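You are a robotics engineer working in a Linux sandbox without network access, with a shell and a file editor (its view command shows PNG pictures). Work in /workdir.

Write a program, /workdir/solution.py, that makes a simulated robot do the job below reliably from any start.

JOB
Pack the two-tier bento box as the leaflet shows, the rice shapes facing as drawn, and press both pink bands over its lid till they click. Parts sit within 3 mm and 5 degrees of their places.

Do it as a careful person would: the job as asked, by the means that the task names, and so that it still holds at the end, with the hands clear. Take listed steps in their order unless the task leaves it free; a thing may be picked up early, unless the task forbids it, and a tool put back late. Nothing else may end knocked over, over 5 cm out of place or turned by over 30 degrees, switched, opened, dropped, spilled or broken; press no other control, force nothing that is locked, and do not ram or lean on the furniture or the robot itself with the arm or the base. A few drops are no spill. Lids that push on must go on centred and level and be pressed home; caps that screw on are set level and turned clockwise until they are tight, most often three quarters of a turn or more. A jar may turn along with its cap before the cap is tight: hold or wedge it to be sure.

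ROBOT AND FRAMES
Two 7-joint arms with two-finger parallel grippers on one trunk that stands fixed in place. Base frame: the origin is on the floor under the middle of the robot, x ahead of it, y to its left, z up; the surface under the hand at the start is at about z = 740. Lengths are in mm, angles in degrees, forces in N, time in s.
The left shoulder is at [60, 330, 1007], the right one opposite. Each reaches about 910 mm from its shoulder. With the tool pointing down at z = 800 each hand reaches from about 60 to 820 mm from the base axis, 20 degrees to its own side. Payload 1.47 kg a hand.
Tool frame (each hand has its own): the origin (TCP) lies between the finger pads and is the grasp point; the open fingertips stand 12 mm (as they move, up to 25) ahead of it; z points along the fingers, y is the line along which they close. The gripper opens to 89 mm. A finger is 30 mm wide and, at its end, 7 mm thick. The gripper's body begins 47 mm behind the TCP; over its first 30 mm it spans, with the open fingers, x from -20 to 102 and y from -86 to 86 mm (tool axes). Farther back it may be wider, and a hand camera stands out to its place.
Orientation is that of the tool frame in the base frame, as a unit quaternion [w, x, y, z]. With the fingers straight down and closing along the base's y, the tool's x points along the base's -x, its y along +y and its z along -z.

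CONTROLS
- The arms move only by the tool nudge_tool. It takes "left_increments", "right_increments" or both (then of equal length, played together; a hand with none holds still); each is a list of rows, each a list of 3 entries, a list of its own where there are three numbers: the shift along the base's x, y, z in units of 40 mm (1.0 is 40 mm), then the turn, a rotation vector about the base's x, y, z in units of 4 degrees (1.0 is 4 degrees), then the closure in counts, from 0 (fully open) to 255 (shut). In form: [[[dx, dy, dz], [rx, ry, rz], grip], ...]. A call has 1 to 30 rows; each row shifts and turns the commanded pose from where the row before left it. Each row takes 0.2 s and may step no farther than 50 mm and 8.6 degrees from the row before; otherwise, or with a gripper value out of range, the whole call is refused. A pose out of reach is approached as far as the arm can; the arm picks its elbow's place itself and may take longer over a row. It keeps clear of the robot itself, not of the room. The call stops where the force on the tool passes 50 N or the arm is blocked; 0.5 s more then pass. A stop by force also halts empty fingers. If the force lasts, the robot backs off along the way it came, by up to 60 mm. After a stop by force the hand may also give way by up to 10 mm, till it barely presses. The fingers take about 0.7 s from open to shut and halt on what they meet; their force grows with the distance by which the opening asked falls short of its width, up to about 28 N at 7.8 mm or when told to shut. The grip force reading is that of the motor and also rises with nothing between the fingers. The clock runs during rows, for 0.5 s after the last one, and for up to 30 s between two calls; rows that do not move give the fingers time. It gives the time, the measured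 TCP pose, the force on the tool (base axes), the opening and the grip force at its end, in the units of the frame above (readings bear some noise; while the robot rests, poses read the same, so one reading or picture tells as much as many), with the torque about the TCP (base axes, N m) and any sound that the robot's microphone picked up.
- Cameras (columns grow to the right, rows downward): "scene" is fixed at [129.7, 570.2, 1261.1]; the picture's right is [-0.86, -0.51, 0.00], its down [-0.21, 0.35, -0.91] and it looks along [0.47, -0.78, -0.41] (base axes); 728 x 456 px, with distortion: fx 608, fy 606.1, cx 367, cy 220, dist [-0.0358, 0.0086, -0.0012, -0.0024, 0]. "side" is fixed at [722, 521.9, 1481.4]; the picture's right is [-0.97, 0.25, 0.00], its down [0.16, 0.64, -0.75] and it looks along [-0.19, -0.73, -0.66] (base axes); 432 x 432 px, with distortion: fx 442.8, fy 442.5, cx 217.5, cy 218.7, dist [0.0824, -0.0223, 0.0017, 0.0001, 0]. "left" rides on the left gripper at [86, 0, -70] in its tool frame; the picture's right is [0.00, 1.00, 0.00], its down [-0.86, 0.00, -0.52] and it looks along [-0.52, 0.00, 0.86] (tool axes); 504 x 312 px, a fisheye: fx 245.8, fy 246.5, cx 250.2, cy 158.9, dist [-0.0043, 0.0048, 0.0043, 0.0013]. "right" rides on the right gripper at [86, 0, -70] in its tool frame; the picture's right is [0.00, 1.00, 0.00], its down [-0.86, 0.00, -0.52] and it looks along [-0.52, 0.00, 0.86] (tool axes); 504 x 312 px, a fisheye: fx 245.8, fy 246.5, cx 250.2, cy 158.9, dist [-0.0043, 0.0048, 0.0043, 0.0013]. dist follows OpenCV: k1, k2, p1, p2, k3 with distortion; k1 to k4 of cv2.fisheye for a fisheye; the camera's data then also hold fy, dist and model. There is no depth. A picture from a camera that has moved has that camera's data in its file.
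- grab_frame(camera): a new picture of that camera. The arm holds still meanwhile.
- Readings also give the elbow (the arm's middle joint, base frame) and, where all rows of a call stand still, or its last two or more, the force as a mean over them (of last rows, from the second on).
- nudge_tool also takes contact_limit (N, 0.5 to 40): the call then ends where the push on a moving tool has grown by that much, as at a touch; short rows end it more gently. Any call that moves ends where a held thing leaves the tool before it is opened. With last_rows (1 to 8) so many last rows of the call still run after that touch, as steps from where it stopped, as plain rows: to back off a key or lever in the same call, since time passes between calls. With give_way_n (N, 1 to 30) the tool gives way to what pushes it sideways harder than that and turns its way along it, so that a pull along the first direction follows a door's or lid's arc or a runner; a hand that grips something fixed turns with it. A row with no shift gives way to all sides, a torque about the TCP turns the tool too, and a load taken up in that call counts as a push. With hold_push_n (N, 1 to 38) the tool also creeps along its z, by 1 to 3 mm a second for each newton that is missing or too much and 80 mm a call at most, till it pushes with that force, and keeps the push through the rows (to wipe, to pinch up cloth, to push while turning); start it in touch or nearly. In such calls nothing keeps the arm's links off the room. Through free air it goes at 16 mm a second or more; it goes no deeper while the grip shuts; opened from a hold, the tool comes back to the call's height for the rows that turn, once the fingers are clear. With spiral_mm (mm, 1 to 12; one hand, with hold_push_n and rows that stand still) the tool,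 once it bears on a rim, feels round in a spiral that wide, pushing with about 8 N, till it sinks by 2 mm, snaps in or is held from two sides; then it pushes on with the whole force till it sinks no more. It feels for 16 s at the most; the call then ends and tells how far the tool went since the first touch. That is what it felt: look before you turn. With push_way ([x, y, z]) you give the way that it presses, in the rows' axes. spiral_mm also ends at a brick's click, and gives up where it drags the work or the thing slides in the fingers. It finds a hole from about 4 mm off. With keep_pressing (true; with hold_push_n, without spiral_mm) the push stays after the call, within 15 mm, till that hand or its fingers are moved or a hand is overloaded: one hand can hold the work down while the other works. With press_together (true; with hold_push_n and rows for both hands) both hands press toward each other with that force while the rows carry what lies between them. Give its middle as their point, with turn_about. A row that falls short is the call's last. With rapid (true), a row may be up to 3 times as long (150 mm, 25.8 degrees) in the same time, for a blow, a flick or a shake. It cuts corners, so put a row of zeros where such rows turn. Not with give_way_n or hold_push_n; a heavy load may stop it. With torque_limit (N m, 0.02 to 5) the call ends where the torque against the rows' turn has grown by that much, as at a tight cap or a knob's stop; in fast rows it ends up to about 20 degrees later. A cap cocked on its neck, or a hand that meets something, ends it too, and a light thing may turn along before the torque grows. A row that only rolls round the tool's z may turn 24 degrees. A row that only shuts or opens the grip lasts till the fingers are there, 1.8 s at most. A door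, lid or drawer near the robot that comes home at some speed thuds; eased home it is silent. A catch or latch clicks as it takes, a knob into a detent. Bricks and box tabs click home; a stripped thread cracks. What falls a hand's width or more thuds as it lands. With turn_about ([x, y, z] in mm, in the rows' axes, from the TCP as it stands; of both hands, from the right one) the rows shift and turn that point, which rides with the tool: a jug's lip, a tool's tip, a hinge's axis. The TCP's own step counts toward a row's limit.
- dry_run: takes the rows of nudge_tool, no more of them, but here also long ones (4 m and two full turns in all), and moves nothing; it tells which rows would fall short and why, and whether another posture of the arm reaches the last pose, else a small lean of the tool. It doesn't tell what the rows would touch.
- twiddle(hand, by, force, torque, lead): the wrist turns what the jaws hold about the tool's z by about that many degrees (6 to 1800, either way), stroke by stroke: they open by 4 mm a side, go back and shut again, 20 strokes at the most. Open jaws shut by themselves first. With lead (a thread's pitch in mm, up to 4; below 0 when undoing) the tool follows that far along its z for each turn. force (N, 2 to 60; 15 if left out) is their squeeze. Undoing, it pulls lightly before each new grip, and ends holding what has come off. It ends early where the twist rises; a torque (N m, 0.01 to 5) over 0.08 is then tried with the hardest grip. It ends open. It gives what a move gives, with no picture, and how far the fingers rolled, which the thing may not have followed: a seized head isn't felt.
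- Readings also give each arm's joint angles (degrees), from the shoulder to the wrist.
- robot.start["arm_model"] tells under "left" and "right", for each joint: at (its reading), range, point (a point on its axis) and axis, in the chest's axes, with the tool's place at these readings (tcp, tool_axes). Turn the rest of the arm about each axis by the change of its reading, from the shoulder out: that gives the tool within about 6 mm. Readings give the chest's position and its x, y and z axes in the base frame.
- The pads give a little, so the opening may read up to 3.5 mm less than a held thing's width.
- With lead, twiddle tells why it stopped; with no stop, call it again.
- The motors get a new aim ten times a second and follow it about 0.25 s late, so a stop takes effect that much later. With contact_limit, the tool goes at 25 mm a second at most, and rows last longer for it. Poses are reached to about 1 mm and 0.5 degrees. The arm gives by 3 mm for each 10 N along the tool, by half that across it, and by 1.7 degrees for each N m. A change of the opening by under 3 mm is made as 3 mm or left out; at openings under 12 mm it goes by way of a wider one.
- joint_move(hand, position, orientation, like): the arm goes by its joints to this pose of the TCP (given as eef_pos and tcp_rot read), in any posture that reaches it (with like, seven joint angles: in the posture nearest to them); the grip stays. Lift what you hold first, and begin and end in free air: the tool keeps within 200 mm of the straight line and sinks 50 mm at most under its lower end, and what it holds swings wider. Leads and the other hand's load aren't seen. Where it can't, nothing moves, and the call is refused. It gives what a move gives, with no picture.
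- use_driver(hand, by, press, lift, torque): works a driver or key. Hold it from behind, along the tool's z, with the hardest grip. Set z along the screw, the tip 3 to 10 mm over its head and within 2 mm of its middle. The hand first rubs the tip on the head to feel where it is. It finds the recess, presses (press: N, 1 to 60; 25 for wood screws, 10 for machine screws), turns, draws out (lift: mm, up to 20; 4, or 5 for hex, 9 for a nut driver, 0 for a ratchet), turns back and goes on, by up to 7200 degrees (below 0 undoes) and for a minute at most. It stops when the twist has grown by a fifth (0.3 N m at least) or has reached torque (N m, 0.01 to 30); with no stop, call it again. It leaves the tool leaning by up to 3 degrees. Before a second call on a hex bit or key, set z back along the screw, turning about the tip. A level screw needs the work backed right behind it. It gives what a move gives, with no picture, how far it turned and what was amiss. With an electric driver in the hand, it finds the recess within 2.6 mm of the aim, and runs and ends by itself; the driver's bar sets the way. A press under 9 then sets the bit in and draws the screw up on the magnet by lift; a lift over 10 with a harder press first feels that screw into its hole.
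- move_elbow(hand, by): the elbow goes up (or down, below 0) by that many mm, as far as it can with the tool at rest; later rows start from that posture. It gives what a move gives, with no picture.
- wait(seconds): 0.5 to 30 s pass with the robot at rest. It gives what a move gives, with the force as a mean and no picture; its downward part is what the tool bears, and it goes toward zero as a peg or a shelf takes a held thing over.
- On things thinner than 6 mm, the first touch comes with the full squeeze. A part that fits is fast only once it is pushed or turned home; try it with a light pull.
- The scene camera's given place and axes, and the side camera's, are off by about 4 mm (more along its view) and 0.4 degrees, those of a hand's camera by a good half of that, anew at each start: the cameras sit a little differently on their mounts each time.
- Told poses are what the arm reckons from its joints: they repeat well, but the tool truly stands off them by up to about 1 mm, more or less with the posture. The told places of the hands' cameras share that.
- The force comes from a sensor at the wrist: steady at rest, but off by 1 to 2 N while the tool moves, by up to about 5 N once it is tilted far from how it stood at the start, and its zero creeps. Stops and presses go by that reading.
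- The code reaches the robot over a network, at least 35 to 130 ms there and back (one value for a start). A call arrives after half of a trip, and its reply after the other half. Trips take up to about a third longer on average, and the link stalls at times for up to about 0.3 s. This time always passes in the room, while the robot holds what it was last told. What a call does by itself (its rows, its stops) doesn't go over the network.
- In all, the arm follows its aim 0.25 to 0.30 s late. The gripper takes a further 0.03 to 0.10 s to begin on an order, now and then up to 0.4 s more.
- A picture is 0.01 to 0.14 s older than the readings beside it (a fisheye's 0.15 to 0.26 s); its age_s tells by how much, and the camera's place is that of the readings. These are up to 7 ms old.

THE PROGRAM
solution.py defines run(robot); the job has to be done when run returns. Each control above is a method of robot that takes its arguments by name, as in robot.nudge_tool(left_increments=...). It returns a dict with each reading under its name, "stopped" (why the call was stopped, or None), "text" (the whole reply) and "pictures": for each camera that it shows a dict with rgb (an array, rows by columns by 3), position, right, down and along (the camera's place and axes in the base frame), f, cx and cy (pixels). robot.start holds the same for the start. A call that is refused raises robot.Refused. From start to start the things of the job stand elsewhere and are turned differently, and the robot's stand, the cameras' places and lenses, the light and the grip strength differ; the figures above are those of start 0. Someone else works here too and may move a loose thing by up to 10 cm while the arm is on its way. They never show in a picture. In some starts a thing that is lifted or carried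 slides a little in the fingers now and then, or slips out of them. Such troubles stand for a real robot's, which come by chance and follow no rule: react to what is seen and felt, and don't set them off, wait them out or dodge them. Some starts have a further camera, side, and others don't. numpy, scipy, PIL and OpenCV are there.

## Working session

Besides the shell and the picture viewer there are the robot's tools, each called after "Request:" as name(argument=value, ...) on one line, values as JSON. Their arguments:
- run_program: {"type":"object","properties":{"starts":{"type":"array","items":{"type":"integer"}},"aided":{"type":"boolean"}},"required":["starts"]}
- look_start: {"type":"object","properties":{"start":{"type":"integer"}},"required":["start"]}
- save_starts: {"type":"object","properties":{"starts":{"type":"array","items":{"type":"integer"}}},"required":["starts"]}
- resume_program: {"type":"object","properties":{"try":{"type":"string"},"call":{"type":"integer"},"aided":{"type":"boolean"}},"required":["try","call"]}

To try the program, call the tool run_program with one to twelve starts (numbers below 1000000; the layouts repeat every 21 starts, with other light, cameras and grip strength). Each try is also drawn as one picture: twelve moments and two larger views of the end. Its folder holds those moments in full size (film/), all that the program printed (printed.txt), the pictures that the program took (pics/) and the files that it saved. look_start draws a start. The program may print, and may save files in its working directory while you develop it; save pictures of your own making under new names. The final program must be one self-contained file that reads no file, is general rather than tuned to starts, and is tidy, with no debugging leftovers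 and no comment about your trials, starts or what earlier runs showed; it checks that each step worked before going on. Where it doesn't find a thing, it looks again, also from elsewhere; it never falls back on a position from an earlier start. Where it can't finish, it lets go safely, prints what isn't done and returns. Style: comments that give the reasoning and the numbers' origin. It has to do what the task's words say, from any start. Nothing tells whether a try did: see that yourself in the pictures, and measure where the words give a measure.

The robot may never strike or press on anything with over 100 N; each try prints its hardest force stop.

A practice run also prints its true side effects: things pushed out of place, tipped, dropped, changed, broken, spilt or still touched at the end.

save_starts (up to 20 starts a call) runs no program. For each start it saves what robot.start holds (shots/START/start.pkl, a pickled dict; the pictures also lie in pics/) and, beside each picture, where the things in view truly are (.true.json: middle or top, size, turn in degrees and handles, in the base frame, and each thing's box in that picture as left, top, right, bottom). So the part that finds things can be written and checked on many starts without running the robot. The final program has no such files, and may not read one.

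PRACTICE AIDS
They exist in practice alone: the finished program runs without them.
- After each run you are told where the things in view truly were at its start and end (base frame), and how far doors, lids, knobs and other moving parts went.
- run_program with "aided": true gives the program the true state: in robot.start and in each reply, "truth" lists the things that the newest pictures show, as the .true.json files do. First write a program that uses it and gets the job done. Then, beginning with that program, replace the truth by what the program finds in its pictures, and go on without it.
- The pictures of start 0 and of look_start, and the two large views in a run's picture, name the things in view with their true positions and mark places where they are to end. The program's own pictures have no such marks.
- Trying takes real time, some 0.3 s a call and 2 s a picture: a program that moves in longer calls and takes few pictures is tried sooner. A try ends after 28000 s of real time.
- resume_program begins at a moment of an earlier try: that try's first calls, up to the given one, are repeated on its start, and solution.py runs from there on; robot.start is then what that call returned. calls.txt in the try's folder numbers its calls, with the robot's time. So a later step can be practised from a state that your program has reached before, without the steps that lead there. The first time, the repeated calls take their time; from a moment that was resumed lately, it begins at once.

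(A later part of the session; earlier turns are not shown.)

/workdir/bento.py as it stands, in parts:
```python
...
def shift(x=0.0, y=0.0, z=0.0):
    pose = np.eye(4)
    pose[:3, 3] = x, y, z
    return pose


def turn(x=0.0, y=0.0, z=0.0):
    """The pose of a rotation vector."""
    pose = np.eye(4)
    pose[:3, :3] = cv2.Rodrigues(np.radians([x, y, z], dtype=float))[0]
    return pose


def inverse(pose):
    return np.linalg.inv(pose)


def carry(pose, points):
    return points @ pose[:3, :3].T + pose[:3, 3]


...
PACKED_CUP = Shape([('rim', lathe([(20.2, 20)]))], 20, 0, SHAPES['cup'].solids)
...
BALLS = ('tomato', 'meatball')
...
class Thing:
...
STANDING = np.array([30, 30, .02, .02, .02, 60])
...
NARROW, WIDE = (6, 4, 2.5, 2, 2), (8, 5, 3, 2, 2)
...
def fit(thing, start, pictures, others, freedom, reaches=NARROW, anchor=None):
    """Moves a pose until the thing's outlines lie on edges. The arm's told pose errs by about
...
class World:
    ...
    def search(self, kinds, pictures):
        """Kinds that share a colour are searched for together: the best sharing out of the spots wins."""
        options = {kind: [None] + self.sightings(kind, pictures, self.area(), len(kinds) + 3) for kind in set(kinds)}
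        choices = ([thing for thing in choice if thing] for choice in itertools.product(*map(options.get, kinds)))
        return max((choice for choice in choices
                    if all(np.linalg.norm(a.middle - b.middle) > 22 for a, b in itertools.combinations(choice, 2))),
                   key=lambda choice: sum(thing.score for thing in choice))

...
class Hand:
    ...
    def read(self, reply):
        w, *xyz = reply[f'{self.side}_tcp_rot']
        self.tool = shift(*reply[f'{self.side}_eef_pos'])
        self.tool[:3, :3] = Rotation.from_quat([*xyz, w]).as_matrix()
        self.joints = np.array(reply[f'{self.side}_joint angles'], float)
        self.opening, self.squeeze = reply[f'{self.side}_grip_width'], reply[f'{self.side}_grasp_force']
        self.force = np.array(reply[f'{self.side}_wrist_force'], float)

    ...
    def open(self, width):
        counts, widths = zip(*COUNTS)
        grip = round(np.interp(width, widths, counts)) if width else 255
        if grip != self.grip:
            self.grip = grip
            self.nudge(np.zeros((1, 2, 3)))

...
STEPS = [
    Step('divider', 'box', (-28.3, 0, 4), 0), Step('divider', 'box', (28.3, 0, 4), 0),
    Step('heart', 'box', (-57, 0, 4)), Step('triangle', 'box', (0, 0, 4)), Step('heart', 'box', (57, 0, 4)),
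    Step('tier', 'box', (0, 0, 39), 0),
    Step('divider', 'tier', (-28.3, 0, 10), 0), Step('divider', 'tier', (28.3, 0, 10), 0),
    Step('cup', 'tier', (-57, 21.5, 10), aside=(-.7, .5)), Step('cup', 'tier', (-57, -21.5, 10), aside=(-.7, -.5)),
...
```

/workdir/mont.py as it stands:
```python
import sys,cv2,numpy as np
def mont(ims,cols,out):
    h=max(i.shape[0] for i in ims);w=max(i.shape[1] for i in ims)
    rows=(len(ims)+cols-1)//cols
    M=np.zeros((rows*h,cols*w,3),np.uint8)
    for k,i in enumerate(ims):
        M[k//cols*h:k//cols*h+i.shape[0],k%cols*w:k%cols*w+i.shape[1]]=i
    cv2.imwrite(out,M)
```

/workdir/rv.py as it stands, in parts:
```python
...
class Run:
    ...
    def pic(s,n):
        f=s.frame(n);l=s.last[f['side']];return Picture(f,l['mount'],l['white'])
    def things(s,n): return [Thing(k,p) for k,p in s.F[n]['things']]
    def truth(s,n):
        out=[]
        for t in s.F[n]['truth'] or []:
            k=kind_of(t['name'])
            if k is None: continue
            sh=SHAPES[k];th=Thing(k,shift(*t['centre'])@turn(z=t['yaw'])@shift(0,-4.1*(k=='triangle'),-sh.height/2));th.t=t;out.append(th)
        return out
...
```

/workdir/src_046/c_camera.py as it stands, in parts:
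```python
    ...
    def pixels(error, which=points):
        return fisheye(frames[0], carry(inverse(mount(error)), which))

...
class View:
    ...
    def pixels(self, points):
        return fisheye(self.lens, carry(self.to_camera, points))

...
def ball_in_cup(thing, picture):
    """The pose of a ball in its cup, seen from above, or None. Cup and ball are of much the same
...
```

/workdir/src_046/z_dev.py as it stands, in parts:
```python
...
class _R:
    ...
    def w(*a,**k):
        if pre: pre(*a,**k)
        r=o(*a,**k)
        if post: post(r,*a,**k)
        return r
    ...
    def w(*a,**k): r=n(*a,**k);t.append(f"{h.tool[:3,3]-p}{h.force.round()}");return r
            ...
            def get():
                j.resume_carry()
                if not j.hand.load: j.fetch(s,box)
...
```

```bash
cd /workdir && cat rv.py; cat mkres.py; cat b2.py; sed -n 1,140p src/c_camera.py; ls *.py | tr '\n' ' '
```

```text
# rv.py: pictures of a run of the real program
import sys,glob,pickle,cv2,numpy as np
from bento import *
from mont import mont
from off import draw,kind_of
np.set_printoptions(precision=1,suppress=True,linewidth=200)
class Run:
    def __init__(s,name):
        s.d=glob.glob(f'runs/{name}*')[0] if '_' not in name else f"runs/{name.split('_')[0]}_start{name.split('_')[1]}"
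        s.F={f['n']:f for f in pickle.load(open(s.d+'/frames.pkl','rb'))}
        s.files=[f for f in sorted(glob.glob(s.d+'/pics/*.png'),key=lambda f:int(f.split('/')[-1].split('_')[0])) if '/000_' not in f]
        s.last={}
        for f in s.F.values(): s.last[f['side']]=f
    def frame(s,n): return dict(s.F[n],rgb=cv2.imread(s.files[n-1])[:,:,::-1].copy())
    def pic(s,n):
        f=s.frame(n);l=s.last[f['side']];return Picture(f,l['mount'],l['white'])
    def things(s,n): return [Thing(k,p) for k,p in s.F[n]['things']]
    def truth(s,n):
        out=[]
        for t in s.F[n]['truth'] or []:
            k=kind_of(t['name'])
            if k is None: continue
            sh=SHAPES[k];th=Thing(k,shift(*t['centre'])@turn(z=t['yaw'])@shift(0,-4.1*(k=='triangle'),-sh.height/2));th.t=t;out.append(th)
        return out
def zoom(p,things,c,r=60,k=3,others=None,g=.8):
    M=np.array([[k,0,-(c[0]-r)*k],[0,k,-(c[1]-r)*k]],float)
    im=cv2.warpAffine(np.clip(p.rgb,0,255).astype(np.uint8)[:,:,::-1].copy(),M,(int(2*r*k),int(2*r*k)),flags=cv2.INTER_CUBIC)
    im=(255*(im/255.)**g).astype(np.uint8)
    for t in things:
        for _,pts,n in visible_outline(t,t.pose,p,[o for o in (others or things) if o is not t and o.kind not in('leaflets','tray')]):
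            for u in p.pixels(pts)@M[:,:2].T+M[:,2]: cv2.circle(im,tuple(np.round(u).astype(int)),1,(255,255,0),-1)
    return im
class Fake:
    class Refused(Exception): pass
    def __init__(s,st): s.start=pickle.load(open(f'shots/{st}/start.pkl','rb'))
def job_at(R,n):
    j=Job(Fake(0));F=R.F[n];W=j.world;W.things=R.things(n);W.wall=F['wall'];W.left=F['left'];W.floor=TABLE;W.sill.pose=shift(y=W.wall)
    for h in j.hands:
        if h.side==F['side']: h.joints=F['joints'];h.tool=h.aim=F['tool'];h.opening=F['opening'];j.hand=h
        h.mount=R.last[h.side]['mount']
    o=j.hand.other;o.joints=o.posture(REST[o.side])[0];o.tool=o.aim=REST[o.side];o.settle()
    return j
if __name__=='__main__':
    R=Run(sys.argv[1]);ims=[]
    k=float(sys.argv[2])
    for n in map(int,sys.argv[4:]):
        p=R.pic(n);im=draw(p,[t for t in R.things(n) if t.kind not in('leaflets','tray')],k if k>1 else 1)
        cv2.putText(im,str(n),(2,14),0,.5,(0,255,255),1);ims.append(im if k>=1 else cv2.resize(im,None,fx=k,fy=k,interpolation=cv2.INTER_AREA))
    mont(ims,int(sys.argv[3]),'v/a.png')
# mkres.py RUN_START pic nsteps body.py -> solution.py that restores the job at that picture and runs body(job)
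import sys,pickle,numpy as np
run,st=sys.argv[1].split('_');n=int(sys.argv[2]);k=int(sys.argv[3])
Fs=pickle.load(open(f'runs/{run}_start{st}/frames.pkl','rb'));F=[f for f in Fs if f['n']==n][0];last={f['side']:f for f in Fs}
D=dict(things=[(a,p.tolist()) for a,p in F['things']],wall=float(F['wall']),left=float(F['left']),mount={s:f['mount'].tolist() for s,f in last.items()},white={s:f['white'].tolist() for s,f in last.items()},side=F['side'],k=k,lens={s:{a:np.array(f[a]).tolist() for a in('f','fy','cx','cy','dist')} for s,f in last.items()})
open('solution.py','w').write(open('bento.py').read()+open('src/z_dev.py').read()+f'''
_D={D!r}
'''+open(sys.argv[4]).read()+'''
def _run(robot):
    robot.start=dict(robot.wait(seconds=.5),pictures={s:dict(l,rgb=np.zeros((312,504,3))) for s,l in _D['lens'].items()})
    j=Job(robot);W=j.world;W.things=[Thing(a,np.array(p)) for a,p in _D['things']];W.wall,W.left,W.floor=_D['wall'],_D['left'],TABLE;W.sill.pose=shift(y=W.wall)
    for h in j.hands:
        h.mount,h.white=np.array(_D['mount'][h.side]),np.array(_D['white'][h.side]);c,w=zip(*COUNTS);h.grip=round(np.interp(h.opening,w,c))
        if h.side==_D['side']: j.hand=h
    j.stack=W.of('box')
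    for s in STEPS[:_D['k']]:
        t=min((t for t in j.loose() if t.kind==s.kind),key=lambda t:distance(t.pose,j.place_of(s)));p=t.pose;j.note_packed(s,t);t.pose=p
    body(j)
''')
def sw(h,q):
    B=forward(h.side,q);e=B[1][0,0]-SHOULDER[h.side];T=B[0][0]
    w=(B[1][0,1]-B[1][0,0])*5+e;lv=unit(np.cross(w,UP));ov=unit(np.cross(lv,w))
    return np.degrees(np.arctan2(e@lv,e@ov)),np.hypot(e@lv,e@ov)
def body(j):
    h=j.hand;T=h.tool.copy();l=h.other
    h.move(shift(z=-30)@T,25);h.move(shift(z=-45)@T,5);h.settle()
    out=[]
    for P in (shift(380,-150,1250)@turn(x=-40)@turn(z=180)@DOWN, shift(620,-150,1150)@turn(x=-45)@turn(z=180)@DOWN, shift(480,-230,1200)@turn(x=-40)@turn(z=90)@DOWN,shift(330,-270,1250)@turn(x=-35)@turn(z=90)@DOWN):
        try: l.travel(P)
        except Setback: continue
        l.frame();_log('EXP',h.joints)
    for c in('side','scene'):
        try: h.robot.grab_frame(camera=c)
        except Exception: pass

# ------------------------------------------------------------------------------------- pictures

# Colours after white balance, as angle and length of (log R/G, log B/G) and as brightness:
# (hue, its spread, least and most length, least and most brightness), read off the parts.
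COLOURS = {
    'red': (-3, 11, .40, 9, 20, 999),
    'tomato': (-8, 9, .60, 9, 50, 999),
    'orange': (-27, 14, .58, 9, 30, 999),
    'brown': (-25, 19, -1, .85, -99, 999),
    'yellow': (-78, 18, .55, 9, 40, 999),
    'green': (-128, 32, .25, 9, 15, 999),
    'blue': (122, 30, .50, 9, 30, 999),
    'slate': (130, 40, .08, .50, 25, 200),
    'pink': (19, 15, .17, 9, 50, 999),
    'rose': (12, 13, .17, .9, 40, 999),
    'white': (0, 999, -1, .24, 80, 999),
    'rim': (-29, 14, .30, 9, 70, 999),
    # Glare may turn a divider's top white.
    'light': (0, 999, -1, 9, 80, 999),
    # The black lid mirrors the lamps, so it may be of any brightness.
    'lacquer': (0, 999, -1, .11, -99, 999),
    'sauce': (-20, 60, -1, 9, -99, 999),
}
# The camera's nominal place on the gripper; the columns are the picture's right, down and along.
MOUNT = shift(86, 0, -70) @ turn(y=-31.16) @ turn(z=90)
# Edges of one open finger that show against anything (tool frame), and how many points on each.
FINGER_EDGES = [((-10.99, 44.83, 11.74), (9.01, 44.74, 11.63), 20),
                ((-13.92, 44.43, 7.01), (-13.43, 44.20, -17.97), 24),
                ((16.35, 51.18, 9.12), (16.87, 50.85, 1.16), 10),
                ((10.75, 56.38, -7.17), (11.45, 55.89, -19.17), 14),
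                ((15.08, 50.00, 11.35), (15.04, 47.80, 11.36), 5)]


def fisheye(lens, points):
    """Pixels of points in the camera's own frame."""
    across = np.maximum(np.hypot(points[..., 0], points[..., 1]), 1e-9)
    angle = np.arctan2(across, points[..., 2])
    square, k = angle * angle, lens['dist']
    scale = angle * (1 + square * (k[0] + square * (k[1] + square * (k[2] + square * k[3])))) / across
    return np.stack([lens['f'] * scale * points[..., 0] + lens['cx'],
                     lens['fy'] * scale * points[..., 1] + lens['cy']], -1)


def sample(image, pixels):
    pixels = pixels.astype(np.float32)
    return cv2.remap(image, pixels[..., 0], pixels[..., 1], cv2.INTER_LINEAR)


def surroundings(image):
    """The median of the 100 px round each pixel, for values up to 255."""
    return cv2.resize(cv2.medianBlur(np.minimum(image[::4, ::4], 255).astype(np.uint8), 25), image.shape[::-1])


def peak(rows, index):
    """Where the parabola through each row's entry and its two neighbours peaks."""
    index = np.clip(index, 1, rows.shape[1] - 2)
    a, b, c = (rows[np.arange(len(rows)), index + i] for i in (-1, 0, 1))
    return index + np.clip((a - c) / (2 * np.minimum(a - 2 * b + c, -1e-6)), -1, 1)


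def find_mount(frames):
    """The camera's true place on the gripper, from where the open fingers show. In the mean of
    many frames the room blurs away and the dark fingers stay sharp."""
    grey = np.mean([frame['rgb'].mean(2) for frame in frames], 0)
    edges = [(np.linspace(a, b, n) * (1, s, 1), s) for s in (-1, 1) for a, b, n in FINGER_EDGES]
    points = np.vstack([p for p, _ in edges])
    along = np.vstack([np.gradient(p, axis=0) for p, _ in edges])
    middles = np.vstack([np.tile((5, 47 * s, -5), (len(p), 1)) for p, s in edges])

    def mount(error):
        return MOUNT @ shift(*error[:3]) @ turn(*-error[3:])

    def pixels(error, which=points):
        return fisheye(frames[0], carry(inverse(mount(error)), which))

    error = np.zeros(6)
    for reach in (14, 6, 3, 2):
        at = pixels(error)
        normal = unit(pixels(error, points + along) - at)[:, ::-1] * (-1, 1)
        normal *= np.sign(((at - pixels(error, middles)) * normal).sum(1))[:, None]
        steps = np.arange(-reach - 1, reach + 1.1, .25)
        line = at[:, None] + normal[:, None] * steps[:, None]
        profile = ndimage.map_coordinates(grey, [line[..., 1], line[..., 0]])
        rise = profile[:, 6:] - profile[:, :-6]
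        seen = at + normal * (steps[3] + .25 * peak(rise, rise.argmax(1)))[:, None]
        # Mounts are off by about 2.5 mm and 0.25 degrees; edges are good to 0.6 px.
        error = least_squares(lambda e: np.r_[((pixels(e) - seen) * normal).sum(1),
                                              .6 * e[:3] / 2.5, .6 * e[3:] / .25],
                              error, loss='soft_l1', f_scale=.5).x
    return mount(error)


def find_white(frames):
    """Gains that make paper and plaster neutral. They are the pale things that stand behind the
    parts; glare on the wood would mislead."""
    behind = np.mgrid[900:1400:15, -700:600:15, TABLE:TABLE + 1].reshape(3, -1).T
    pale = []
    for frame in frames:
        pixels = fisheye(frame, carry(inverse(frame['tool'] @ MOUNT), behind))
        inside = (np.abs(pixels - (250, 100)) < (215, 92)).all(1)
        pale.append(frame['rgb'][tuple(pixels[inside, ::-1].astype(int).T)] + 1.0)
    pale = np.vstack(pale)
    pale = pale[(pale.min(1) > .7 * pale.max(1)) & (pale.max(1) < 250) & (pale.min(1) > 100)]
    return np.median(pale.mean(1, keepdims=True) / pale, 0) if len(pale) > 30 else np.ones(3)


class View:
    """What a hand's camera has before it, with the tool at a pose and the jaws at an opening."""

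    def __init__(self, lens, tool, opening, mount):
        self.lens, self.tool = lens, tool
        self.eye, self.to_camera = (tool @ mount)[:3, 3], inverse(tool @ mount)
        # The lens lights a circle of 265 px; the fingers and the gripper's body hide the rest.
        self.clear = np.zeros(lens['rgb'].shape[:2], np.uint8)
        cv2.circle(self.clear, (round(lens['cx']), round(lens['cy'])), 255, 1, -1)
        self.clear[:2] = self.clear[292:] = self.clear[:, :3] = self.clear[:, -3:] = 0
        for box in box_corners(hand_boxes(round(opening))[:8]):
            self.paint(self.clear, carry(tool, box), 0, 2)

    def pixels(self, points):
        return fisheye(self.lens, carry(self.to_camera, points))

    def outline(self, corners, step):
        """Points a step apart on a convex piece's outline, with their outward normals."""
        rays = corners - self.eye
        ahead = unit(unit(rays).mean(0))
        right = unit(np.cross(ahead, (.31, .89, .33)))
        flat = rays @ np.array([right, np.cross(ahead, right)]).T / np.maximum(rays @ ahead, 1)[:, None]
        loop = corners[cv2.convexHull(flat.astype(np.float32), returnPoints=False)[:, 0]]
        sides = np.roll(loop, -1, 0) - loop
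        # Lengths as they show: a side that runs along the ray gets no points.
        lengths = np.linalg.norm(np.cross(sides, unit(loop - self.eye)), axis=1) + 1e-9
        ends = np.cumsum(lengths)
        at = np.arange(min(step, ends[-1]) / 2, ends[-1], step)
        side = np.searchsorted(ends, at)
        points = loop[side] + sides[side] * (1 - (ends[side] - at) / lengths[side])[:, None]
        return points, unit(np.cross(sides[side], points - self.eye))

    def paint(self, mask, corners, value, grow):
a1.py b1.py b2.py bento.py bento_old.py bs.py bs2.py cal.py cam.py cb.py det.py diag.py dims.py dr.py ds.py dv.py e1.py e10.py e11.py e12.py e13.py e14.py e15.py e16.py e17.py e18.py e2.py e3.py e4.py e5.py e6.py e7.py e8.py e9.py ed.py fcal.py fcal2.py leaf.py lf1.py lf2.py mkres.py mm.py mont.py off.py p1.py p10.py p11.py p12.py p13.py p14.py p15.py p16.py p17.py p18.py p19.py p2.py p20.py p21.py p22.py p23.py p24.py p25.py p26.py p27.py p28.py p29.py p3.py p30.py p31.py p32.py p4.py p5.py p6.py p7.py p8.py p9.py rdiag.py rim.py rim2.py rv.py sim.py sl.py sm.py solution.py solution_keep.py st.py t.py t1.py t10.py t11.py t12.py t13.py t14.py t15.py t16.py t17.py t18.py t19.py t2.py t20.py t21.py t22.py t23.py t24.py t25.py t26.py t27.py t28.py t29.py t3.py t30.py t31.py t32.py t33.py t34.py t35.py t4.py t5.py t6.py t7.py t8.py t9.py tr.py x1.py xlib.py 
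```

```bash
cd /workdir
grep -n "def shades" -A6 src/c_camera.py
cat > bic.py <<'E'
# dataset of balls in cups: rectified pictures
from rv import *
import re
D=[]
for r in ('041','042','043','044','046','053'):
  for d in sorted(glob.glob(f'runs/{r}_start*')):
    name=r+'_'+d.split('start')[1]
    if name=='053_65': continue
    try: R=Run(name)
    except Exception: continue
    kind=None;S={};after=False
    for l in open(d+'/log.txt'):
        if '== ' in l: kind=next((k for k in BALLS if k in l),None);S={}
        if not kind: continue
        m=re.search(r' p(\d+) +stack +([-\d.]+),([-\d.]+),([-\d.]+) y([-\d.]+)',l)
        if m: S[int(m[1])]=shift(*map(float,m.groups()[1:4]))@turn(z=float(m[5]))
        if 'release' in l or 'DRAG' in l: S={}
        if f'RESULT {kind}' in l and 'None' not in l:
            for n,P in S.items():
                T=R.truth(n);b=[t for t in T if t.kind==kind];ti=[t for t in T if t.kind=='tier']
                if not b or not ti: continue
                s=next(s for s in STEPS if s.kind==kind)
                off=(P[:3,:3].T@(np.array(b[0].t['centre'])-ti[0].t['centre']))[:2]-s.place[:2]
                if np.abs(off).max()>7: continue
                p=R.pic(n);g=np.stack(np.mgrid[-26:26.1:.25,-26:26.1:.25,:1],-1)[:,:,0]
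                M=P@shift(*s.place)@shift(z=13)
                im=cv2.remap(p.rgb.astype(np.float32),*p.pixels(carry(M,g)).astype(np.float32).transpose(2,0,1),cv2.INTER_CUBIC)
                D.append(dict(name=name,n=n,kind=kind,off=off,tilt=b[0].t['tilt'],im=im.astype(np.float16),eye=carry(inverse(M),p.eye),P=P,own=(inverse(M)@(lambda q:M if q is None else q)(ball_in_cup(Thing(kind,P@shift(*s.place)),p)))[:2,3]))
            S={}
pickle.dump(D,open('bic.pkl','wb'))
for k in BALLS:
    E=np.array([d['own']-d['off'] for d in D if d['kind']==k]);print(k,len(E),E.mean(0).round(2).tolist(),E.std(0).round(2).tolist(),(np.hypot(*E.T)>2).mean())
E
OMP_NUM_THREADS=1 timeout 500 python bic.py
python - <<'E'
import json,glob
for s in range(21):
    o={}
    for f in glob.glob(f'/workdir/shots/{s}/pics/*.true.json'):
        t=json.load(open(f));t=t if isinstance(t,list) else t.get('things',t)
        for x in t:
            if 'meat' in x['name'] or 'toma' in x['name']: o[x['name'][:4]]=(x.get('tilt'),x.get('size'))
    print(s,o)
E
```

```text
335:def shades(picture, points):
336-    """Brightness at points, on a log scale. The food's patterns are clearest in green."""
337-    return np.log(sample(picture.rgb, picture.pixels(points))[..., 1] + 8)
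338-
339-
340-def mottle(picture, pose, finest, coarsest):
341-    """How much the brightness varies, over lengths in a range, on a disc of 9 mm round a pose."""
tomato 76 [0.28, -0.08] [1.19, 0.66] 0.02631578947368421
meatball 197 [0.1, -0.11] [1.78, 1.14] 0.17766497461928935
0 {'cher': (0, [27.0, 27.0, 24.0]), 'meat': (0, [27.0, 27.0, 25.0])}
1 {'cher': (0, [27.0, 27.0, 24.0]), 'meat': (175, [27.0, 27.0, 25.0])}
2 {'cher': (0, [27.0, 27.0, 24.0]), 'meat': (76, [27.0, 27.0, 25.0])}
3 {'cher': (0, [27.0, 27.0, 24.0]), 'meat': (0, [27.0, 27.0, 25.0])}
4 {'cher': (0, [27.0, 27.0, 24.0]), 'meat': (0, [27.0, 27.0, 25.0])}
5 {'cher': (0, [27.0, 27.0, 24.0]), 'meat': (0, [27.0, 27.0, 25.0])}
6 {'cher': (106, [27.0, 27.0, 24.0]), 'meat': (0, [27.0, 27.0, 25.0])}
7 {'cher': (0, [27.0, 27.0, 24.0]), 'meat': (0, [27.0, 27.0, 25.0])}
8 {'cher': (0, [27.0, 27.0, 24.0]), 'meat': (0, [27.0, 27.0, 25.0])}
9 {'cher': (0, [27.0, 27.0, 24.0]), 'meat': (0, [27.0, 27.0, 25.0])}
10 {'cher': (0, [27.0, 27.0, 24.0]), 'meat': (0, [27.0, 27.0, 25.0])}
11 {'cher': (176, [27.0, 27.0, 24.0]), 'meat': (0, [27.0, 27.0, 25.0])}
12 {'cher': (0, [27.0, 27.0, 24.0]), 'meat': (0, [27.0, 27.0, 25.0])}
13 {'cher': (0, [27.0, 27.0, 24.0]), 'meat': (104, [27.0, 27.0, 25.0])}
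14 {'cher': (63, [27.0, 27.0, 24.0]), 'meat': (0, [27.0, 27.0, 25.0])}
15 {'cher': (0, [27.0, 27.0, 24.0]), 'meat': (76, [27.0, 27.0, 25.0])}
16 {'cher': (0, [27.0, 27.0, 24.0]), 'meat': (0, [27.0, 27.0, 25.0])}
17 {'cher': (0, [27.0, 27.0, 24.0]), 'meat': (0, [27.0, 27.0, 25.0])}
18 {'cher': (3, [27.0, 27.0, 24.0]), 'meat': (0, [27.0, 27.0, 25.0])}
19 {'cher': (0, [27.0, 27.0, 24.0]), 'meat': (0, [27.0, 27.0, 25.0])}
20 {'cher': (0, [27.0, 27.0, 24.0]), 'meat': (0, [27.0, 27.0, 25.0])}
```

```bash
cd /workdir && cat > t36.py <<'E'
import pickle,cv2,numpy as np,sys
from mont import mont
D=[d for d in pickle.load(open('bic.pkl','rb')) if d['kind']=='meatball']
bad=[d for d in D if np.hypot(*(d['own']-d['off']))>2]
seen={};sel=[]
for d in bad+D:
    if seen.get(d['name'],0)<(2 if np.hypot(*(d['own']-d['off']))>2 else 1): seen[d['name']]=seen.get(d['name'],0)+1;sel.append(d)
ims=[]
for d in sel[:20]:
    im=np.clip(d['im'].astype(np.float32),0,255).astype(np.uint8)[:,:,::-1].copy()
    for o,c in((d['off'],(0,255,0)),(d['own'],(255,255,0))):
        cv2.circle(im,(int(104+4*o[1]),int(104+4*o[0])),2,c,-1)
    for a in np.arange(0,6.28,.52): cv2.circle(im,(int(104+4*(d['off'][1]+13.2*np.cos(a))),int(104+4*(d['off'][0]+13.2*np.sin(a)))),1,(0,255,0),-1)
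    cv2.putText(im,f"{d['name']} {d['n']} t{d['tilt']} {d['eye'][:2].round()}",(2,12),0,.38,(0,255,255),1);ims.append(im)
mont(ims,5,'v/a.png')
E
python t36.py
```

```text
(no output)
```

View /workdir/v/a.png

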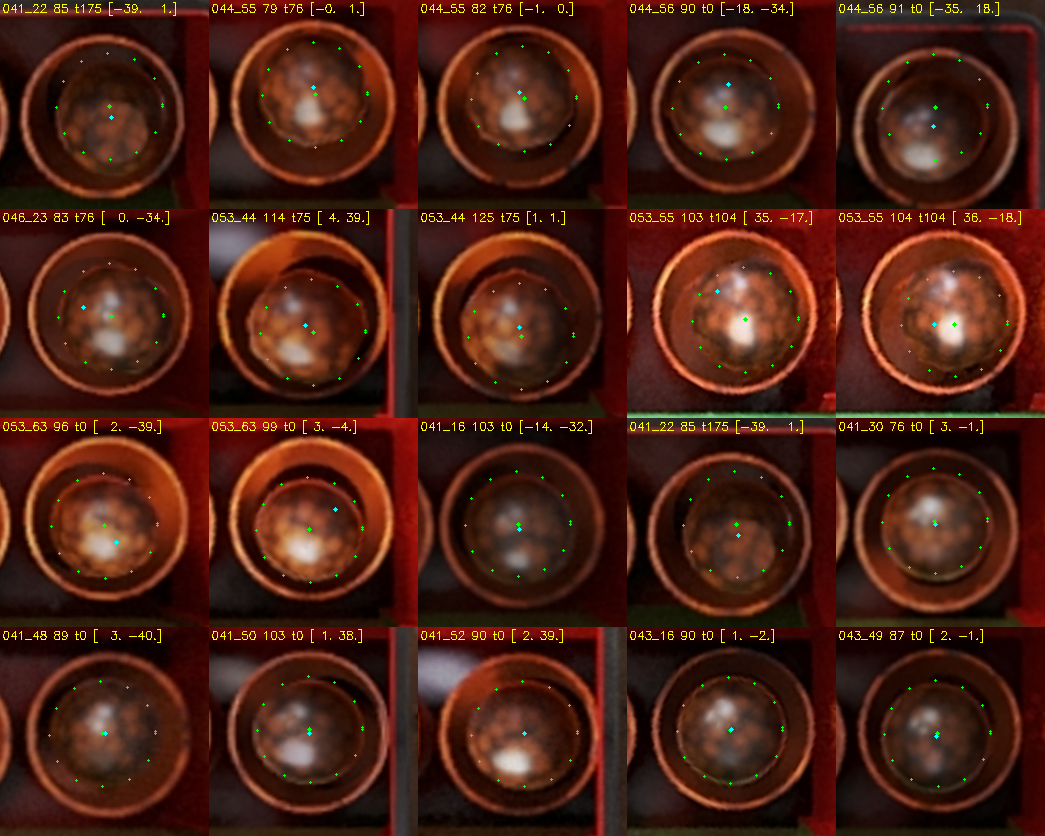

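```bash
cd /workdir && cat > t37.py <<'E'
import pickle,cv2,numpy as np,sys
np.set_printoptions(precision=2,suppress=True,linewidth=220)
A=pickle.load(open('bic.pkl','rb'))
rs=np.arange(8,18.1,.5);an=np.radians(np.arange(0,360,4))
for kind in('meatball','tomato'):
    D=[d for d in A if d['kind']==kind];P={}
    from collections import Counter
    C=Counter(d['name'] for d in D);w=np.array([1/C[d['name']] for d in D]);w/=w.sum()
    for d in D:
        im=np.log(np.clip(d['im'].astype(np.float32),0,None)+8)
        x=(104+4*(d['off'][1]+rs[:,None]*np.cos(an))).astype(np.float32);y=(104+4*(d['off'][0]+rs[:,None]*np.sin(an))).astype(np.float32)
        p=cv2.remap(im,x,y,cv2.INTER_LINEAR);R,G,B=p.transpose(2,0,1)
        for k,v in dict(rg=R-G,rb=R-B,gb=G-B,g=G-G.mean(),r=R-R.mean(),tan=np.abs(G-np.roll(G,1,1))*130/rs[:,None],rad=np.abs(np.gradient(G,axis=0))*10).items(): P.setdefault(k,[]).append(v.mean(1))
    print(kind,len(C));print('   ',rs)
    for k,v in P.items(): print(k.ljust(3),w@np.array(v))
E
python t37.py
```

```text
meatball 29
    [ 8.   8.5  9.   9.5 10.  10.5 11.  11.5 12.  12.5 13.  13.5 14.  14.5 15.  15.5 16.  16.5 17.  17.5 18. ]
rg  [0.49 0.52 0.55 0.58 0.62 0.65 0.69 0.71 0.72 0.71 0.72 0.75 0.8  0.83 0.85 0.86 0.87 0.88 0.87 0.86 0.84]
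rb  [0.78 0.83 0.9  0.96 1.03 1.1  1.17 1.22 1.22 1.19 1.17 1.19 1.25 1.3  1.33 1.37 1.4  1.42 1.41 1.39 1.35]
gb  [0.28 0.31 0.34 0.38 0.41 0.45 0.49 0.51 0.5  0.48 0.45 0.45 0.45 0.46 0.49 0.51 0.53 0.54 0.54 0.53 0.51]
g   [ 0.48  0.4   0.32  0.24  0.17  0.11  0.07  0.06  0.08  0.11  0.09 -0.02 -0.19 -0.33 -0.38 -0.39 -0.35 -0.28 -0.19 -0.08  0.04]
r   [ 0.24  0.19  0.14  0.1   0.06  0.03  0.03  0.04  0.07  0.09  0.07 -0.01 -0.12 -0.22 -0.27 -0.25 -0.21 -0.13 -0.05  0.05  0.15]
tan [0.93 0.92 0.92 0.9  0.89 0.89 0.87 0.83 0.79 0.79 0.85 0.93 1.01 0.98 0.91 0.84 0.81 0.75 0.74 0.76 0.75]
rad [0.88 0.87 0.87 0.85 0.83 0.82 0.86 0.95 1.07 1.27 1.57 1.99 2.1  1.84 1.59 1.33 1.31 1.5  1.65 1.93 2.31]
tomato 29
    [ 8.   8.5  9.   9.5 10.  10.5 11.  11.5 12.  12.5 13.  13.5 14.  14.5 15.  15.5 16.  16.5 17.  17.5 18. ]
rg  [1.24 1.3  1.37 1.43 1.49 1.53 1.54 1.51 1.42 1.3  1.2  1.15 1.15 1.13 1.09 1.03 0.98 0.95 0.93 0.91 0.89]
rb  [1.58 1.69 1.8  1.92 2.04 2.15 2.22 2.22 2.11 1.93 1.77 1.69 1.67 1.65 1.61 1.57 1.53 1.5  1.47 1.43 1.39]
gb  [0.34 0.39 0.44 0.49 0.55 0.62 0.67 0.71 0.69 0.63 0.57 0.54 0.52 0.52 0.52 0.54 0.55 0.54 0.54 0.53 0.51]
g   [ 0.45  0.35  0.25  0.16  0.06 -0.02 -0.06 -0.04  0.03  0.11  0.12  0.01 -0.18 -0.34 -0.39 -0.33 -0.23 -0.13 -0.02  0.07  0.13]
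r   [ 0.47  0.44  0.4   0.37  0.33  0.3   0.27  0.25  0.23  0.2   0.11 -0.05 -0.25 -0.42 -0.52 -0.52 -0.47 -0.39 -0.31 -0.24 -0.2 ]
tan [0.99 0.91 0.85 0.79 0.75 0.72 0.69 0.65 0.63 0.63 0.74 0.93 1.07 1.07 0.99 0.86 0.77 0.72 0.71 0.72 0.73]
rad [0.98 0.99 1.02 1.   0.95 0.87 0.88 1.05 1.23 1.38 1.66 2.15 2.4  2.12 1.73 1.46 1.43 1.47 1.55 1.73 2.03]
```

```bash
cd /workdir && cat > t38.py <<'E'
import pickle,cv2,numpy as np,sys,itertools
from scipy import ndimage
from collections import Counter
A=pickle.load(open('bic.pkl','rb'))
cs=np.mgrid[-5.5:5.6:.25,-5.5:5.6:.25].reshape(2,-1).T;an=np.radians(np.arange(0,360,6));ci=np.c_[np.cos(an),np.sin(an)]
def S(im,r,da=0):
    c=np.c_[np.cos(an+da),np.sin(an+da)]
    p=(104+4*(cs[:,None]+r*c)).astype(np.float32);return cv2.remap(im,p[...,1],p[...,0],cv2.INTER_LINEAR)
F=[]
for d in A:
    im=np.log(np.clip(d['im'].astype(np.float32),0,None)+8);r=13.2 if d['kind']=='meatball' else 12.9;f={}
    s={m:S(im,r+m) for m in(-4,-2.5,-1.5,-1,-.5,-.2,.2,1,1.4,2)}
    cl=lambda v,k=.3:np.clip(v,-k,k).mean(1)
    f['in']=cl((s[.2]-s[-1])[...,1]);f['out']=cl((s[.2]-s[1.4])[...,1])
    f['in2']=cl((s[-.2]-s[-1.5])[...,1]);f['out2']=cl((s[-.2]-s[1])[...,1])
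    f['stepR']=cl((s[-.5]-s[1.4])[...,0]);f['stepG']=cl((s[-.5]-s[1.4])[...,1]);f['stepGs']=cl((s[-.5]-s[1.4])[...,1],.12)
    f['wide']=cl((s[-2.5]-s[2])[...,1],.5)
    sat=lambda v:v[...,0]-v[...,1]
    f['sat']=cl(sat(s[2])-sat(s[-1]),.15);f['satw']=cl(sat(s[2])-sat(s[-4]),.3)
    f['ridge']=cl(np.minimum(s[-.2]-s[-1.5],s[-.2]-s[1])[...,1],.15)
    rad=(s[-.2]-s[1])[...,:2].sum(-1);tan=(S(im,r+.4,.044)-S(im,r+.4,-.044))[...,:2].sum(-1)
    f['ori']=((rad*np.abs(rad))/(rad**2+tan**2+.03)).mean(1);f['ori2']=((rad**2-tan**2)/(rad**2+tan**2+.03)).mean(1)
    F.append(f)
pickle.dump(F,open('bicf.pkl','wb'))
E
OMP_NUM_THREADS=1 python t38.py; cat > t39.py <<'E'
import pickle,numpy as np,itertools
from scipy import ndimage
from collections import Counter
A=pickle.load(open('bic.pkl','rb'));F=pickle.load(open('bicf.pkl','rb'))
cs=np.mgrid[-5.5:5.6:.25,-5.5:5.6:.25].reshape(2,-1).T
K=list(F[0]);X={k:np.array([f[k] for f in F]) for k in K};X={k:v/v.std(1).mean() for k,v in X.items()}
O=np.array([d['off'] for d in A]);m=np.array([d['kind']=='meatball' for d in A]);C=Counter((d['name'],d['kind']) for d in A);w=np.array([C[d['name'],d['kind']]**-.5 for d in A])
def ev(s,sg):
    s=ndimage.gaussian_filter(s.reshape(-1,45,45),(0,sg*4,sg*4),mode='nearest').reshape(len(s),-1) if sg else s
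    E=cs[s.argmax(1)]-O;e=np.hypot(*E.T)
    return [round(float(x),2) for k in(m,~m) for x in(np.sqrt(np.average(e[k]**2,weights=w[k])),np.average(e[k]>2,weights=w[k]),e[k].max())]+[np.average(E[m],0,w[m]).round(2).tolist()]
print('now',ev(X['in']+X['out'],0))
R=[]
for n in(1,2):
    for c in itertools.combinations(K,n):
        for sg in(0,.7): R.append((ev(sum(X[k] for k in c),sg),c,sg))
R.sort(key=lambda r:r[0][0])
for r in R[:12]+[r for r in R if len(r[1])==1][:8]: print(r)
E
OMP_NUM_THREADS=1 python t39.py
```

```text
now [1.87, 0.12, 9.96, 1.21, 0.02, 8.89, [0.21, -0.09]]
([1.59, 0.11, 7.28, 1.22, 0.04, 8.89, [0.35, -0.05]], ('in', 'out2'), 0)
([1.6, 0.12, 7.02, 1.23, 0.02, 8.89, [0.36, -0.08]], ('in', 'stepG'), 0)
([1.62, 0.12, 7.74, 2.18, 0.08, 9.58, [0.33, -0.05]], ('satw', 'ridge'), 0)
([1.7, 0.11, 7.46, 1.08, 0.04, 5.76, [0.41, -0.21]], ('ridge', 'ori2'), 0)
([1.71, 0.13, 6.7, 3.61, 0.23, 11.12, [0.33, -0.06]], ('in2', 'satw'), 0)
([1.73, 0.18, 5.29, 4.09, 0.31, 8.55, [0.68, -0.23]], ('out', 'satw'), 0)
([1.73, 0.12, 9.04, 1.47, 0.03, 10.08, [0.51, -0.24]], ('out', 'ori2'), 0)
([1.74, 0.11, 11.27, 0.94, 0.02, 2.05, [0.29, -0.08]], ('in', 'ori'), 0)
([1.74, 0.2, 5.61, 1.91, 0.11, 10.08, [0.83, -0.5]], ('wide', 'ori2'), 0)
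([1.8, 0.2, 6.0, 1.53, 0.11, 6.97, [0.71, -0.46]], ('ori2',), 0)
([1.81, 0.14, 7.36, 1.21, 0.04, 8.05, [0.2, -0.14]], ('in', 'ori2'), 0)
([1.84, 0.21, 7.75, 5.72, 0.86, 8.82, [0.89, -0.38]], ('sat', 'ori2'), 0)
([1.8, 0.2, 6.0, 1.53, 0.11, 6.97, [0.71, -0.46]], ('ori2',), 0)
([2.03, 0.16, 8.99, 1.21, 0.02, 7.61, [0.42, -0.32]], ('out',), 0)
([2.38, 0.23, 8.62, 1.48, 0.06, 7.38, [0.7, -0.73]], ('ori2',), 0.7)
([2.4, 0.17, 8.81, 1.27, 0.04, 9.58, [0.21, 0.15]], ('ridge',), 0)
([2.52, 0.27, 8.99, 2.04, 0.11, 8.28, [0.41, -0.43]], ('out2',), 0)
([2.6, 0.27, 8.99, 1.62, 0.06, 8.42, [0.21, -0.28]], ('stepG',), 0)
([2.65, 0.29, 8.99, 1.59, 0.04, 7.74, [0.19, -0.27]], ('stepGs',), 0)
([2.73, 0.28, 8.72, 0.96, 0.02, 3.59, [0.27, -0.38]], ('ori',), 0)
```

```bash
cd /workdir && cat > t40.py <<'E'
exec(open('t39.py').read().split("print('now'")[0])
from scipy.optimize import minimize
from scipy.special import logsumexp
sc={k:np.array([f[k] for f in F]).std(1).mean() for k in K}
X['prior']=np.tile(-(cs**2).sum(1)/10,(len(A),1));sc['prior']=1
T=-((cs[None]-O[:,None])**2).sum(-1)/(2*.7**2)
def train(keys):
    Z=np.stack([X[k] for k in keys],-1)
    def f(b):
        s=Z@b;a=logsumexp(s,1);c=logsumexp(s+T,1)
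        g=np.einsum('n,nc,nck->k',w,np.exp(s-a[:,None])-np.exp(s+T-c[:,None]),Z,optimize=True)
        return w@(a-c),g
    r=minimize(f,np.zeros(len(keys)),jac=True,method='L-BFGS-B');return r.fun/w.sum(),r.x,Z@r.x
def mean(s): p=np.exp(s-s.max(1,keepdims=True));return p@cs/p.sum(1)[:,None]
def rep(P):
    E=P-O;e=np.hypot(*E.T)
    return [round(float(x),2) for k in(m,~m) for x in(np.sqrt(np.average(e[k]**2,weights=w[k])),np.average(e[k]>2,weights=w[k]),e[k].max())]+[np.average(E[m],0,w[m]).round(2).tolist()]
if __name__=='__main__':
  keys=[]
  for _ in range(5):
    best=min(((train(keys+[k]),k) for k in K if k not in keys),key=lambda r:r[0][0]);keys.append(best[1]);L,b,s=best[0]
    print(keys,round(L,3),np.round(b/[sc[k] for k in keys],1),ev(s,0),rep(mean(s)))
  P=mean(s);e=np.hypot(*(P-O).T)
  for i in np.argsort(-e)[:14]: print(A[i]['name'],A[i]['n'],A[i]['kind'],A[i]['tilt'],O[i].round(1),P[i].round(1),A[i]['eye'].round())
E
OMP_NUM_THREADS=1 python t40.py
```

```text
['ridge'] 1.364 [106.6] [2.4, 0.17, 8.81, 1.27, 0.04, 9.58, [0.21, 0.15]] [1.9, 0.2, 6.44, 1.14, 0.05, 6.28, [0.05, 0.08]]
['ridge', 'ori2'] 1.259 [63.3 14.3] [1.7, 0.11, 7.46, 1.1, 0.06, 5.76, [0.41, -0.21]] [1.43, 0.11, 5.02, 1.15, 0.05, 5.57, [0.36, -0.14]]
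['ridge', 'ori2', 'stepGs'] 1.248 [ 80.8  15.7 -31.1] [1.69, 0.11, 7.41, 0.98, 0.03, 2.25, [0.37, -0.18]] [1.42, 0.11, 4.87, 1.1, 0.05, 5.37, [0.3, -0.13]]
['ridge', 'ori2', 'stepGs', 'ori'] 1.187 [  64.9   10.7 -157.    21.7] [1.57, 0.12, 7.4, 0.89, 0.03, 2.25, [0.4, -0.13]] [1.36, 0.09, 4.58, 0.9, 0.03, 2.15, [0.18, -0.15]]
['ridge', 'ori2', 'stepGs', 'ori', 'out'] 1.151 [  44.4    5.  -277.    29.1   59.3] [1.55, 0.1, 7.4, 0.88, 0.02, 2.05, [0.35, -0.18]] [1.42, 0.09, 4.96, 0.89, 0.02, 2.16, [0.19, -0.14]]
044_55 149 meatball 76 [-3.1  0. ] [1.8 0.5] [-31. -18. 143.]
044_56 91 meatball 0 [ 0.8 -1.2] [ 5.4 -1.9] [-35.  18. 145.]
044_55 77 meatball 79 [-2.3  0.6] [2.4 0.3] [-36.   0. 141.]
053_55 104 meatball 104 [2.8 3.7] [ 2.7 -0.8] [ 36. -18. 148.]
053_55 99 meatball 104 [1.6 4.2] [-2.8  4. ] [ -1.   3. 153.]
044_55 86 meatball 76 [-1.9 -0. ] [ 2.4 -0.6] [-31.  17. 141.]
053_23 95 meatball 76 [2.8 0.8] [-0.2 -2. ] [  2. -34. 140.]
053_23 93 meatball 76 [2.7 0.6] [-0.7  1.6] [  1.  36. 141.]
044_56 125 meatball 0 [ 0.4 -2.3] [-3.  -2.8] [  2. -41. 146.]
053_55 140 meatball 104 [2.2 2.4] [ 1.2 -0.7] [  4. -35. 142.]
053_44 127 meatball 75 [ 5.8 -0.2] [ 2.9 -1.5] [  3.  -1. 153.]
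053_44 114 meatball 75 [4.9 0. ] [ 2.8 -2.2] [  4.  39. 148.]
053_44 128 meatball 75 [ 3.8 -0.2] [ 0.9 -0.9] [  2.   1. 153.]
053_44 125 meatball 75 [ 5.8 -0.2] [ 3.  -1.4] [  1.   1. 153.]
```

```bash
cd /workdir && cat > t41.py <<'E'
import pickle,cv2,numpy as np,sys
from mont import mont
A=pickle.load(open('bic.pkl','rb'))
ims=[]
for nm,n in (('044_55',149),('044_55',77),('053_55',99),('053_55',140),('053_23',95),('053_23',93),('053_44',127),('044_56',125)):
    d=next(d for d in A if d['name']==nm and d['n']==n)
    im=np.log(np.clip(d['im'].astype(np.float32),0,255)+8);im=np.clip((im-2.6)*90,0,255).astype(np.uint8)[:,:,::-1].copy()
    im=cv2.resize(im[12:-12,12:-12],None,fx=1.4,fy=1.4)
    for a in np.arange(0,6.28,.52): cv2.circle(im,(int(1.4*(92+4*(d['off'][1]+13.2*np.cos(a)))),int(1.4*(92+4*(d['off'][0]+13.2*np.sin(a))))),1,(0,255,0),-1)
    cv2.putText(im,f"{d['name']} {d['n']} t{d['tilt']} {d['eye'][:2].round()}",(2,12),0,.38,(0,255,255),1);ims.append(im)
mont(ims,4,'v/a.png')
E
python t41.py
```

```text
(no output)
```

View /workdir/v/a.png

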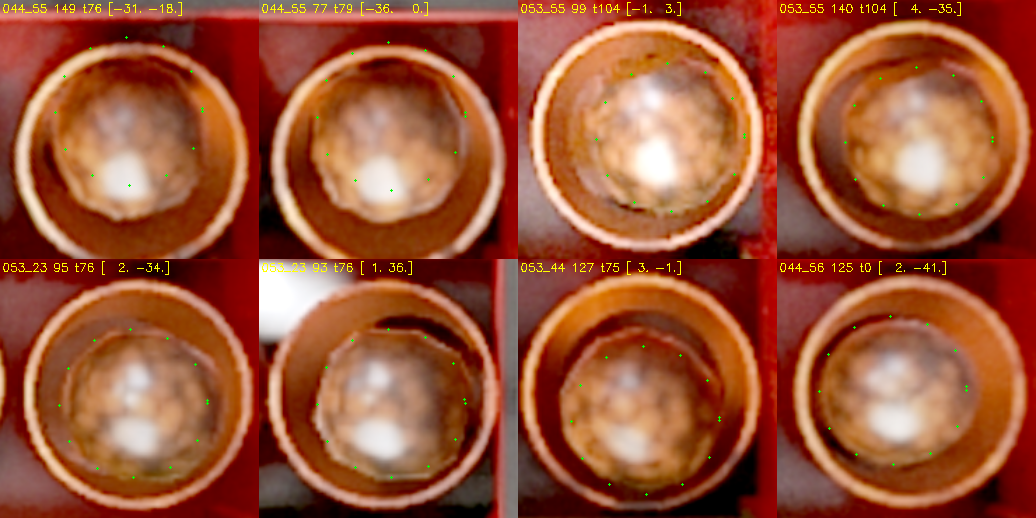

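```bash
cd /workdir && python - <<'E'
s=open('bic.py').read()
s=s.replace("""                p=R.pic(n);g=""","""                p=R.pic(n);W=R.things(n);tr=next(t for t in W if t.kind=='tier');tr.filled_slots=[(-28.3,0,10),(28.3,0,10)]
                for t in W:
                    if t.kind=='cup': t.shape=PACKED_CUP
                P=fit(tr,tr.pose,[p],W,STANDING,WIDE,p).pose
                g=""").replace("D.append(dict(name=name,","D.append(dict(group=min(S),name=name,")
open('bic.py','w').write(s)
E
OMP_NUM_THREADS=1 timeout 560 python bic.py
```

```text
tomato 76 [0.34, -0.08] [1.18, 0.66] 0.039473684210526314
meatball 197 [0.02, -0.11] [1.71, 1.14] 0.15228426395939088
```

```bash
cd /workdir && cat > t38.py <<'E'
import pickle,cv2,numpy as np,sys,itertools
from scipy import ndimage
A=pickle.load(open('bic.pkl','rb'))
cs=np.mgrid[-5.5:5.6:.25,-5.5:5.6:.25].reshape(2,-1).T;an=np.radians(np.arange(0,360,6))
def S(im,r,da=0):
    c=np.c_[np.cos(an+da),np.sin(an+da)]
    p=(104+4*(cs[:,None]+r*c)).astype(np.float32);return cv2.remap(im,p[...,1],p[...,0],cv2.INTER_LINEAR)
F=[];ms=np.arange(-2.4,2.5,.4)
for d in A:
    im=np.log(np.clip(d['im'].astype(np.float32),0,None)+8)[...,1].copy();r=13.2 if d['kind']=='meatball' else 12.9;f={}
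    s=np.array([S(im,r+m) for m in ms]);mm=ms[3:-3]
    a,b=s[3:-3]-s[:-6],s[3:-3]-s[6:]
    tan=np.roll(s,1,2)[3:-3]-np.roll(s,-1,2)[3:-3]
    for nm,v in dict(sum=np.clip(a,-.3,.3)+np.clip(b,-.3,.3),min=np.clip(np.minimum(a,b),-.15,.15),pos=np.clip(np.minimum(a,b),0,.2),ori=(b*np.abs(b))/(b*b+tan**2/4+.01)).items():
        f[nm]=v[3].mean(1)
        f[nm+'E']=np.max([v[np.round(3+c0+amp*np.cos(2*(an-p))).astype(int),:,np.arange(60)].mean(0) for c0,amp,p in[(.4,0,0)]+[(-.3,1.5,p) for p in np.arange(0,3.1,.524)]],0)
        for L in(5,9):
            u=ndimage.uniform_filter1d(v,L,axis=2,mode='wrap')
            f[f'{nm}S{L}a']=u[1:6].max(0).mean(1);f[f'{nm}S{L}b']=u[2:5].max(0).mean(1)
    F.append(f)
pickle.dump(F,open('bicf.pkl','wb'))
E
OMP_NUM_THREADS=1 python t38.py; cat > t42.py <<'E'
from t40 import *
for k in K:
    L,b,s=train([k]);print(k,round(L,2),round(b[0]/sc[k]),ev(s,0),rep(mean(s))[:6])
E
OMP_NUM_THREADS=1 python t42.py | sort -k2 -n | head -12;OMP_NUM_THREADS=1 python t42.py | grep "^sum "
```

```text
sumS9a 1.13 183 [1.16, 0.06, 3.29, 0.97, 0.02, 2.01, [0.12, 0.05]] [1.13, 0.04, 3.19, 0.91, 0.02, 2.06]
sumS9b 1.14 127 [1.26, 0.05, 6.82, 0.94, 0.02, 2.01, [0.2, 0.02]] [1.18, 0.05, 5.02, 0.91, 0.02, 2.12]
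sumS5a 1.15 109 [1.27, 0.08, 6.24, 0.98, 0.01, 2.07, [0.1, 0.04]] [1.13, 0.05, 4.38, 0.9, 0.02, 2.11]
sumS5b 1.16 95 [1.23, 0.07, 4.97, 0.95, 0.01, 2.07, [0.24, 0.04]] [1.19, 0.07, 4.36, 0.91, 0.02, 2.14]
minS9a 1.18 227 [1.48, 0.08, 7.97, 0.99, 0.03, 2.18, [-0.03, 0.09]] [1.35, 0.07, 6.25, 0.9, 0.02, 2.07]
minS5a 1.22 186 [1.72, 0.12, 7.97, 1.0, 0.05, 2.31, [-0.07, 0.08]] [1.43, 0.08, 6.11, 0.9, 0.02, 2.11]
posS9a 1.22 299 [1.66, 0.09, 7.76, 0.93, 0.02, 2.03, [0.08, 0.04]] [1.43, 0.08, 6.27, 0.91, 0.02, 2.05]
minS9b 1.23 163 [1.55, 0.09, 8.02, 1.26, 0.03, 9.35, [0.17, 0.03]] [1.41, 0.09, 6.27, 1.08, 0.02, 6.74]
minS5b 1.25 146 [1.69, 0.11, 7.87, 1.25, 0.03, 9.58, [0.2, 0.08]] [1.46, 0.1, 6.3, 1.09, 0.02, 6.95]
sumE 1.25 51 [1.62, 0.09, 8.69, 1.14, 0.04, 7.4, [0.25, -0.05]] [1.4, 0.1, 5.75, 1.08, 0.04, 6.05]
oriS9b 1.26 26 [1.73, 0.11, 8.59, 0.98, 0.04, 2.51, [0.35, -0.17]] [1.38, 0.09, 5.71, 1.18, 0.03, 6.11]
posS9b 1.26 311 [1.8, 0.1, 8.26, 0.92, 0.02, 2.07, [0.28, -0.04]] [1.51, 0.1, 6.56, 0.96, 0.02, 3.75]
sum 1.32 53 [1.72, 0.11, 8.02, 1.23, 0.04, 8.97, [0.23, -0.09]] [1.47, 0.11, 5.13, 1.03, 0.04, 4.84]
```

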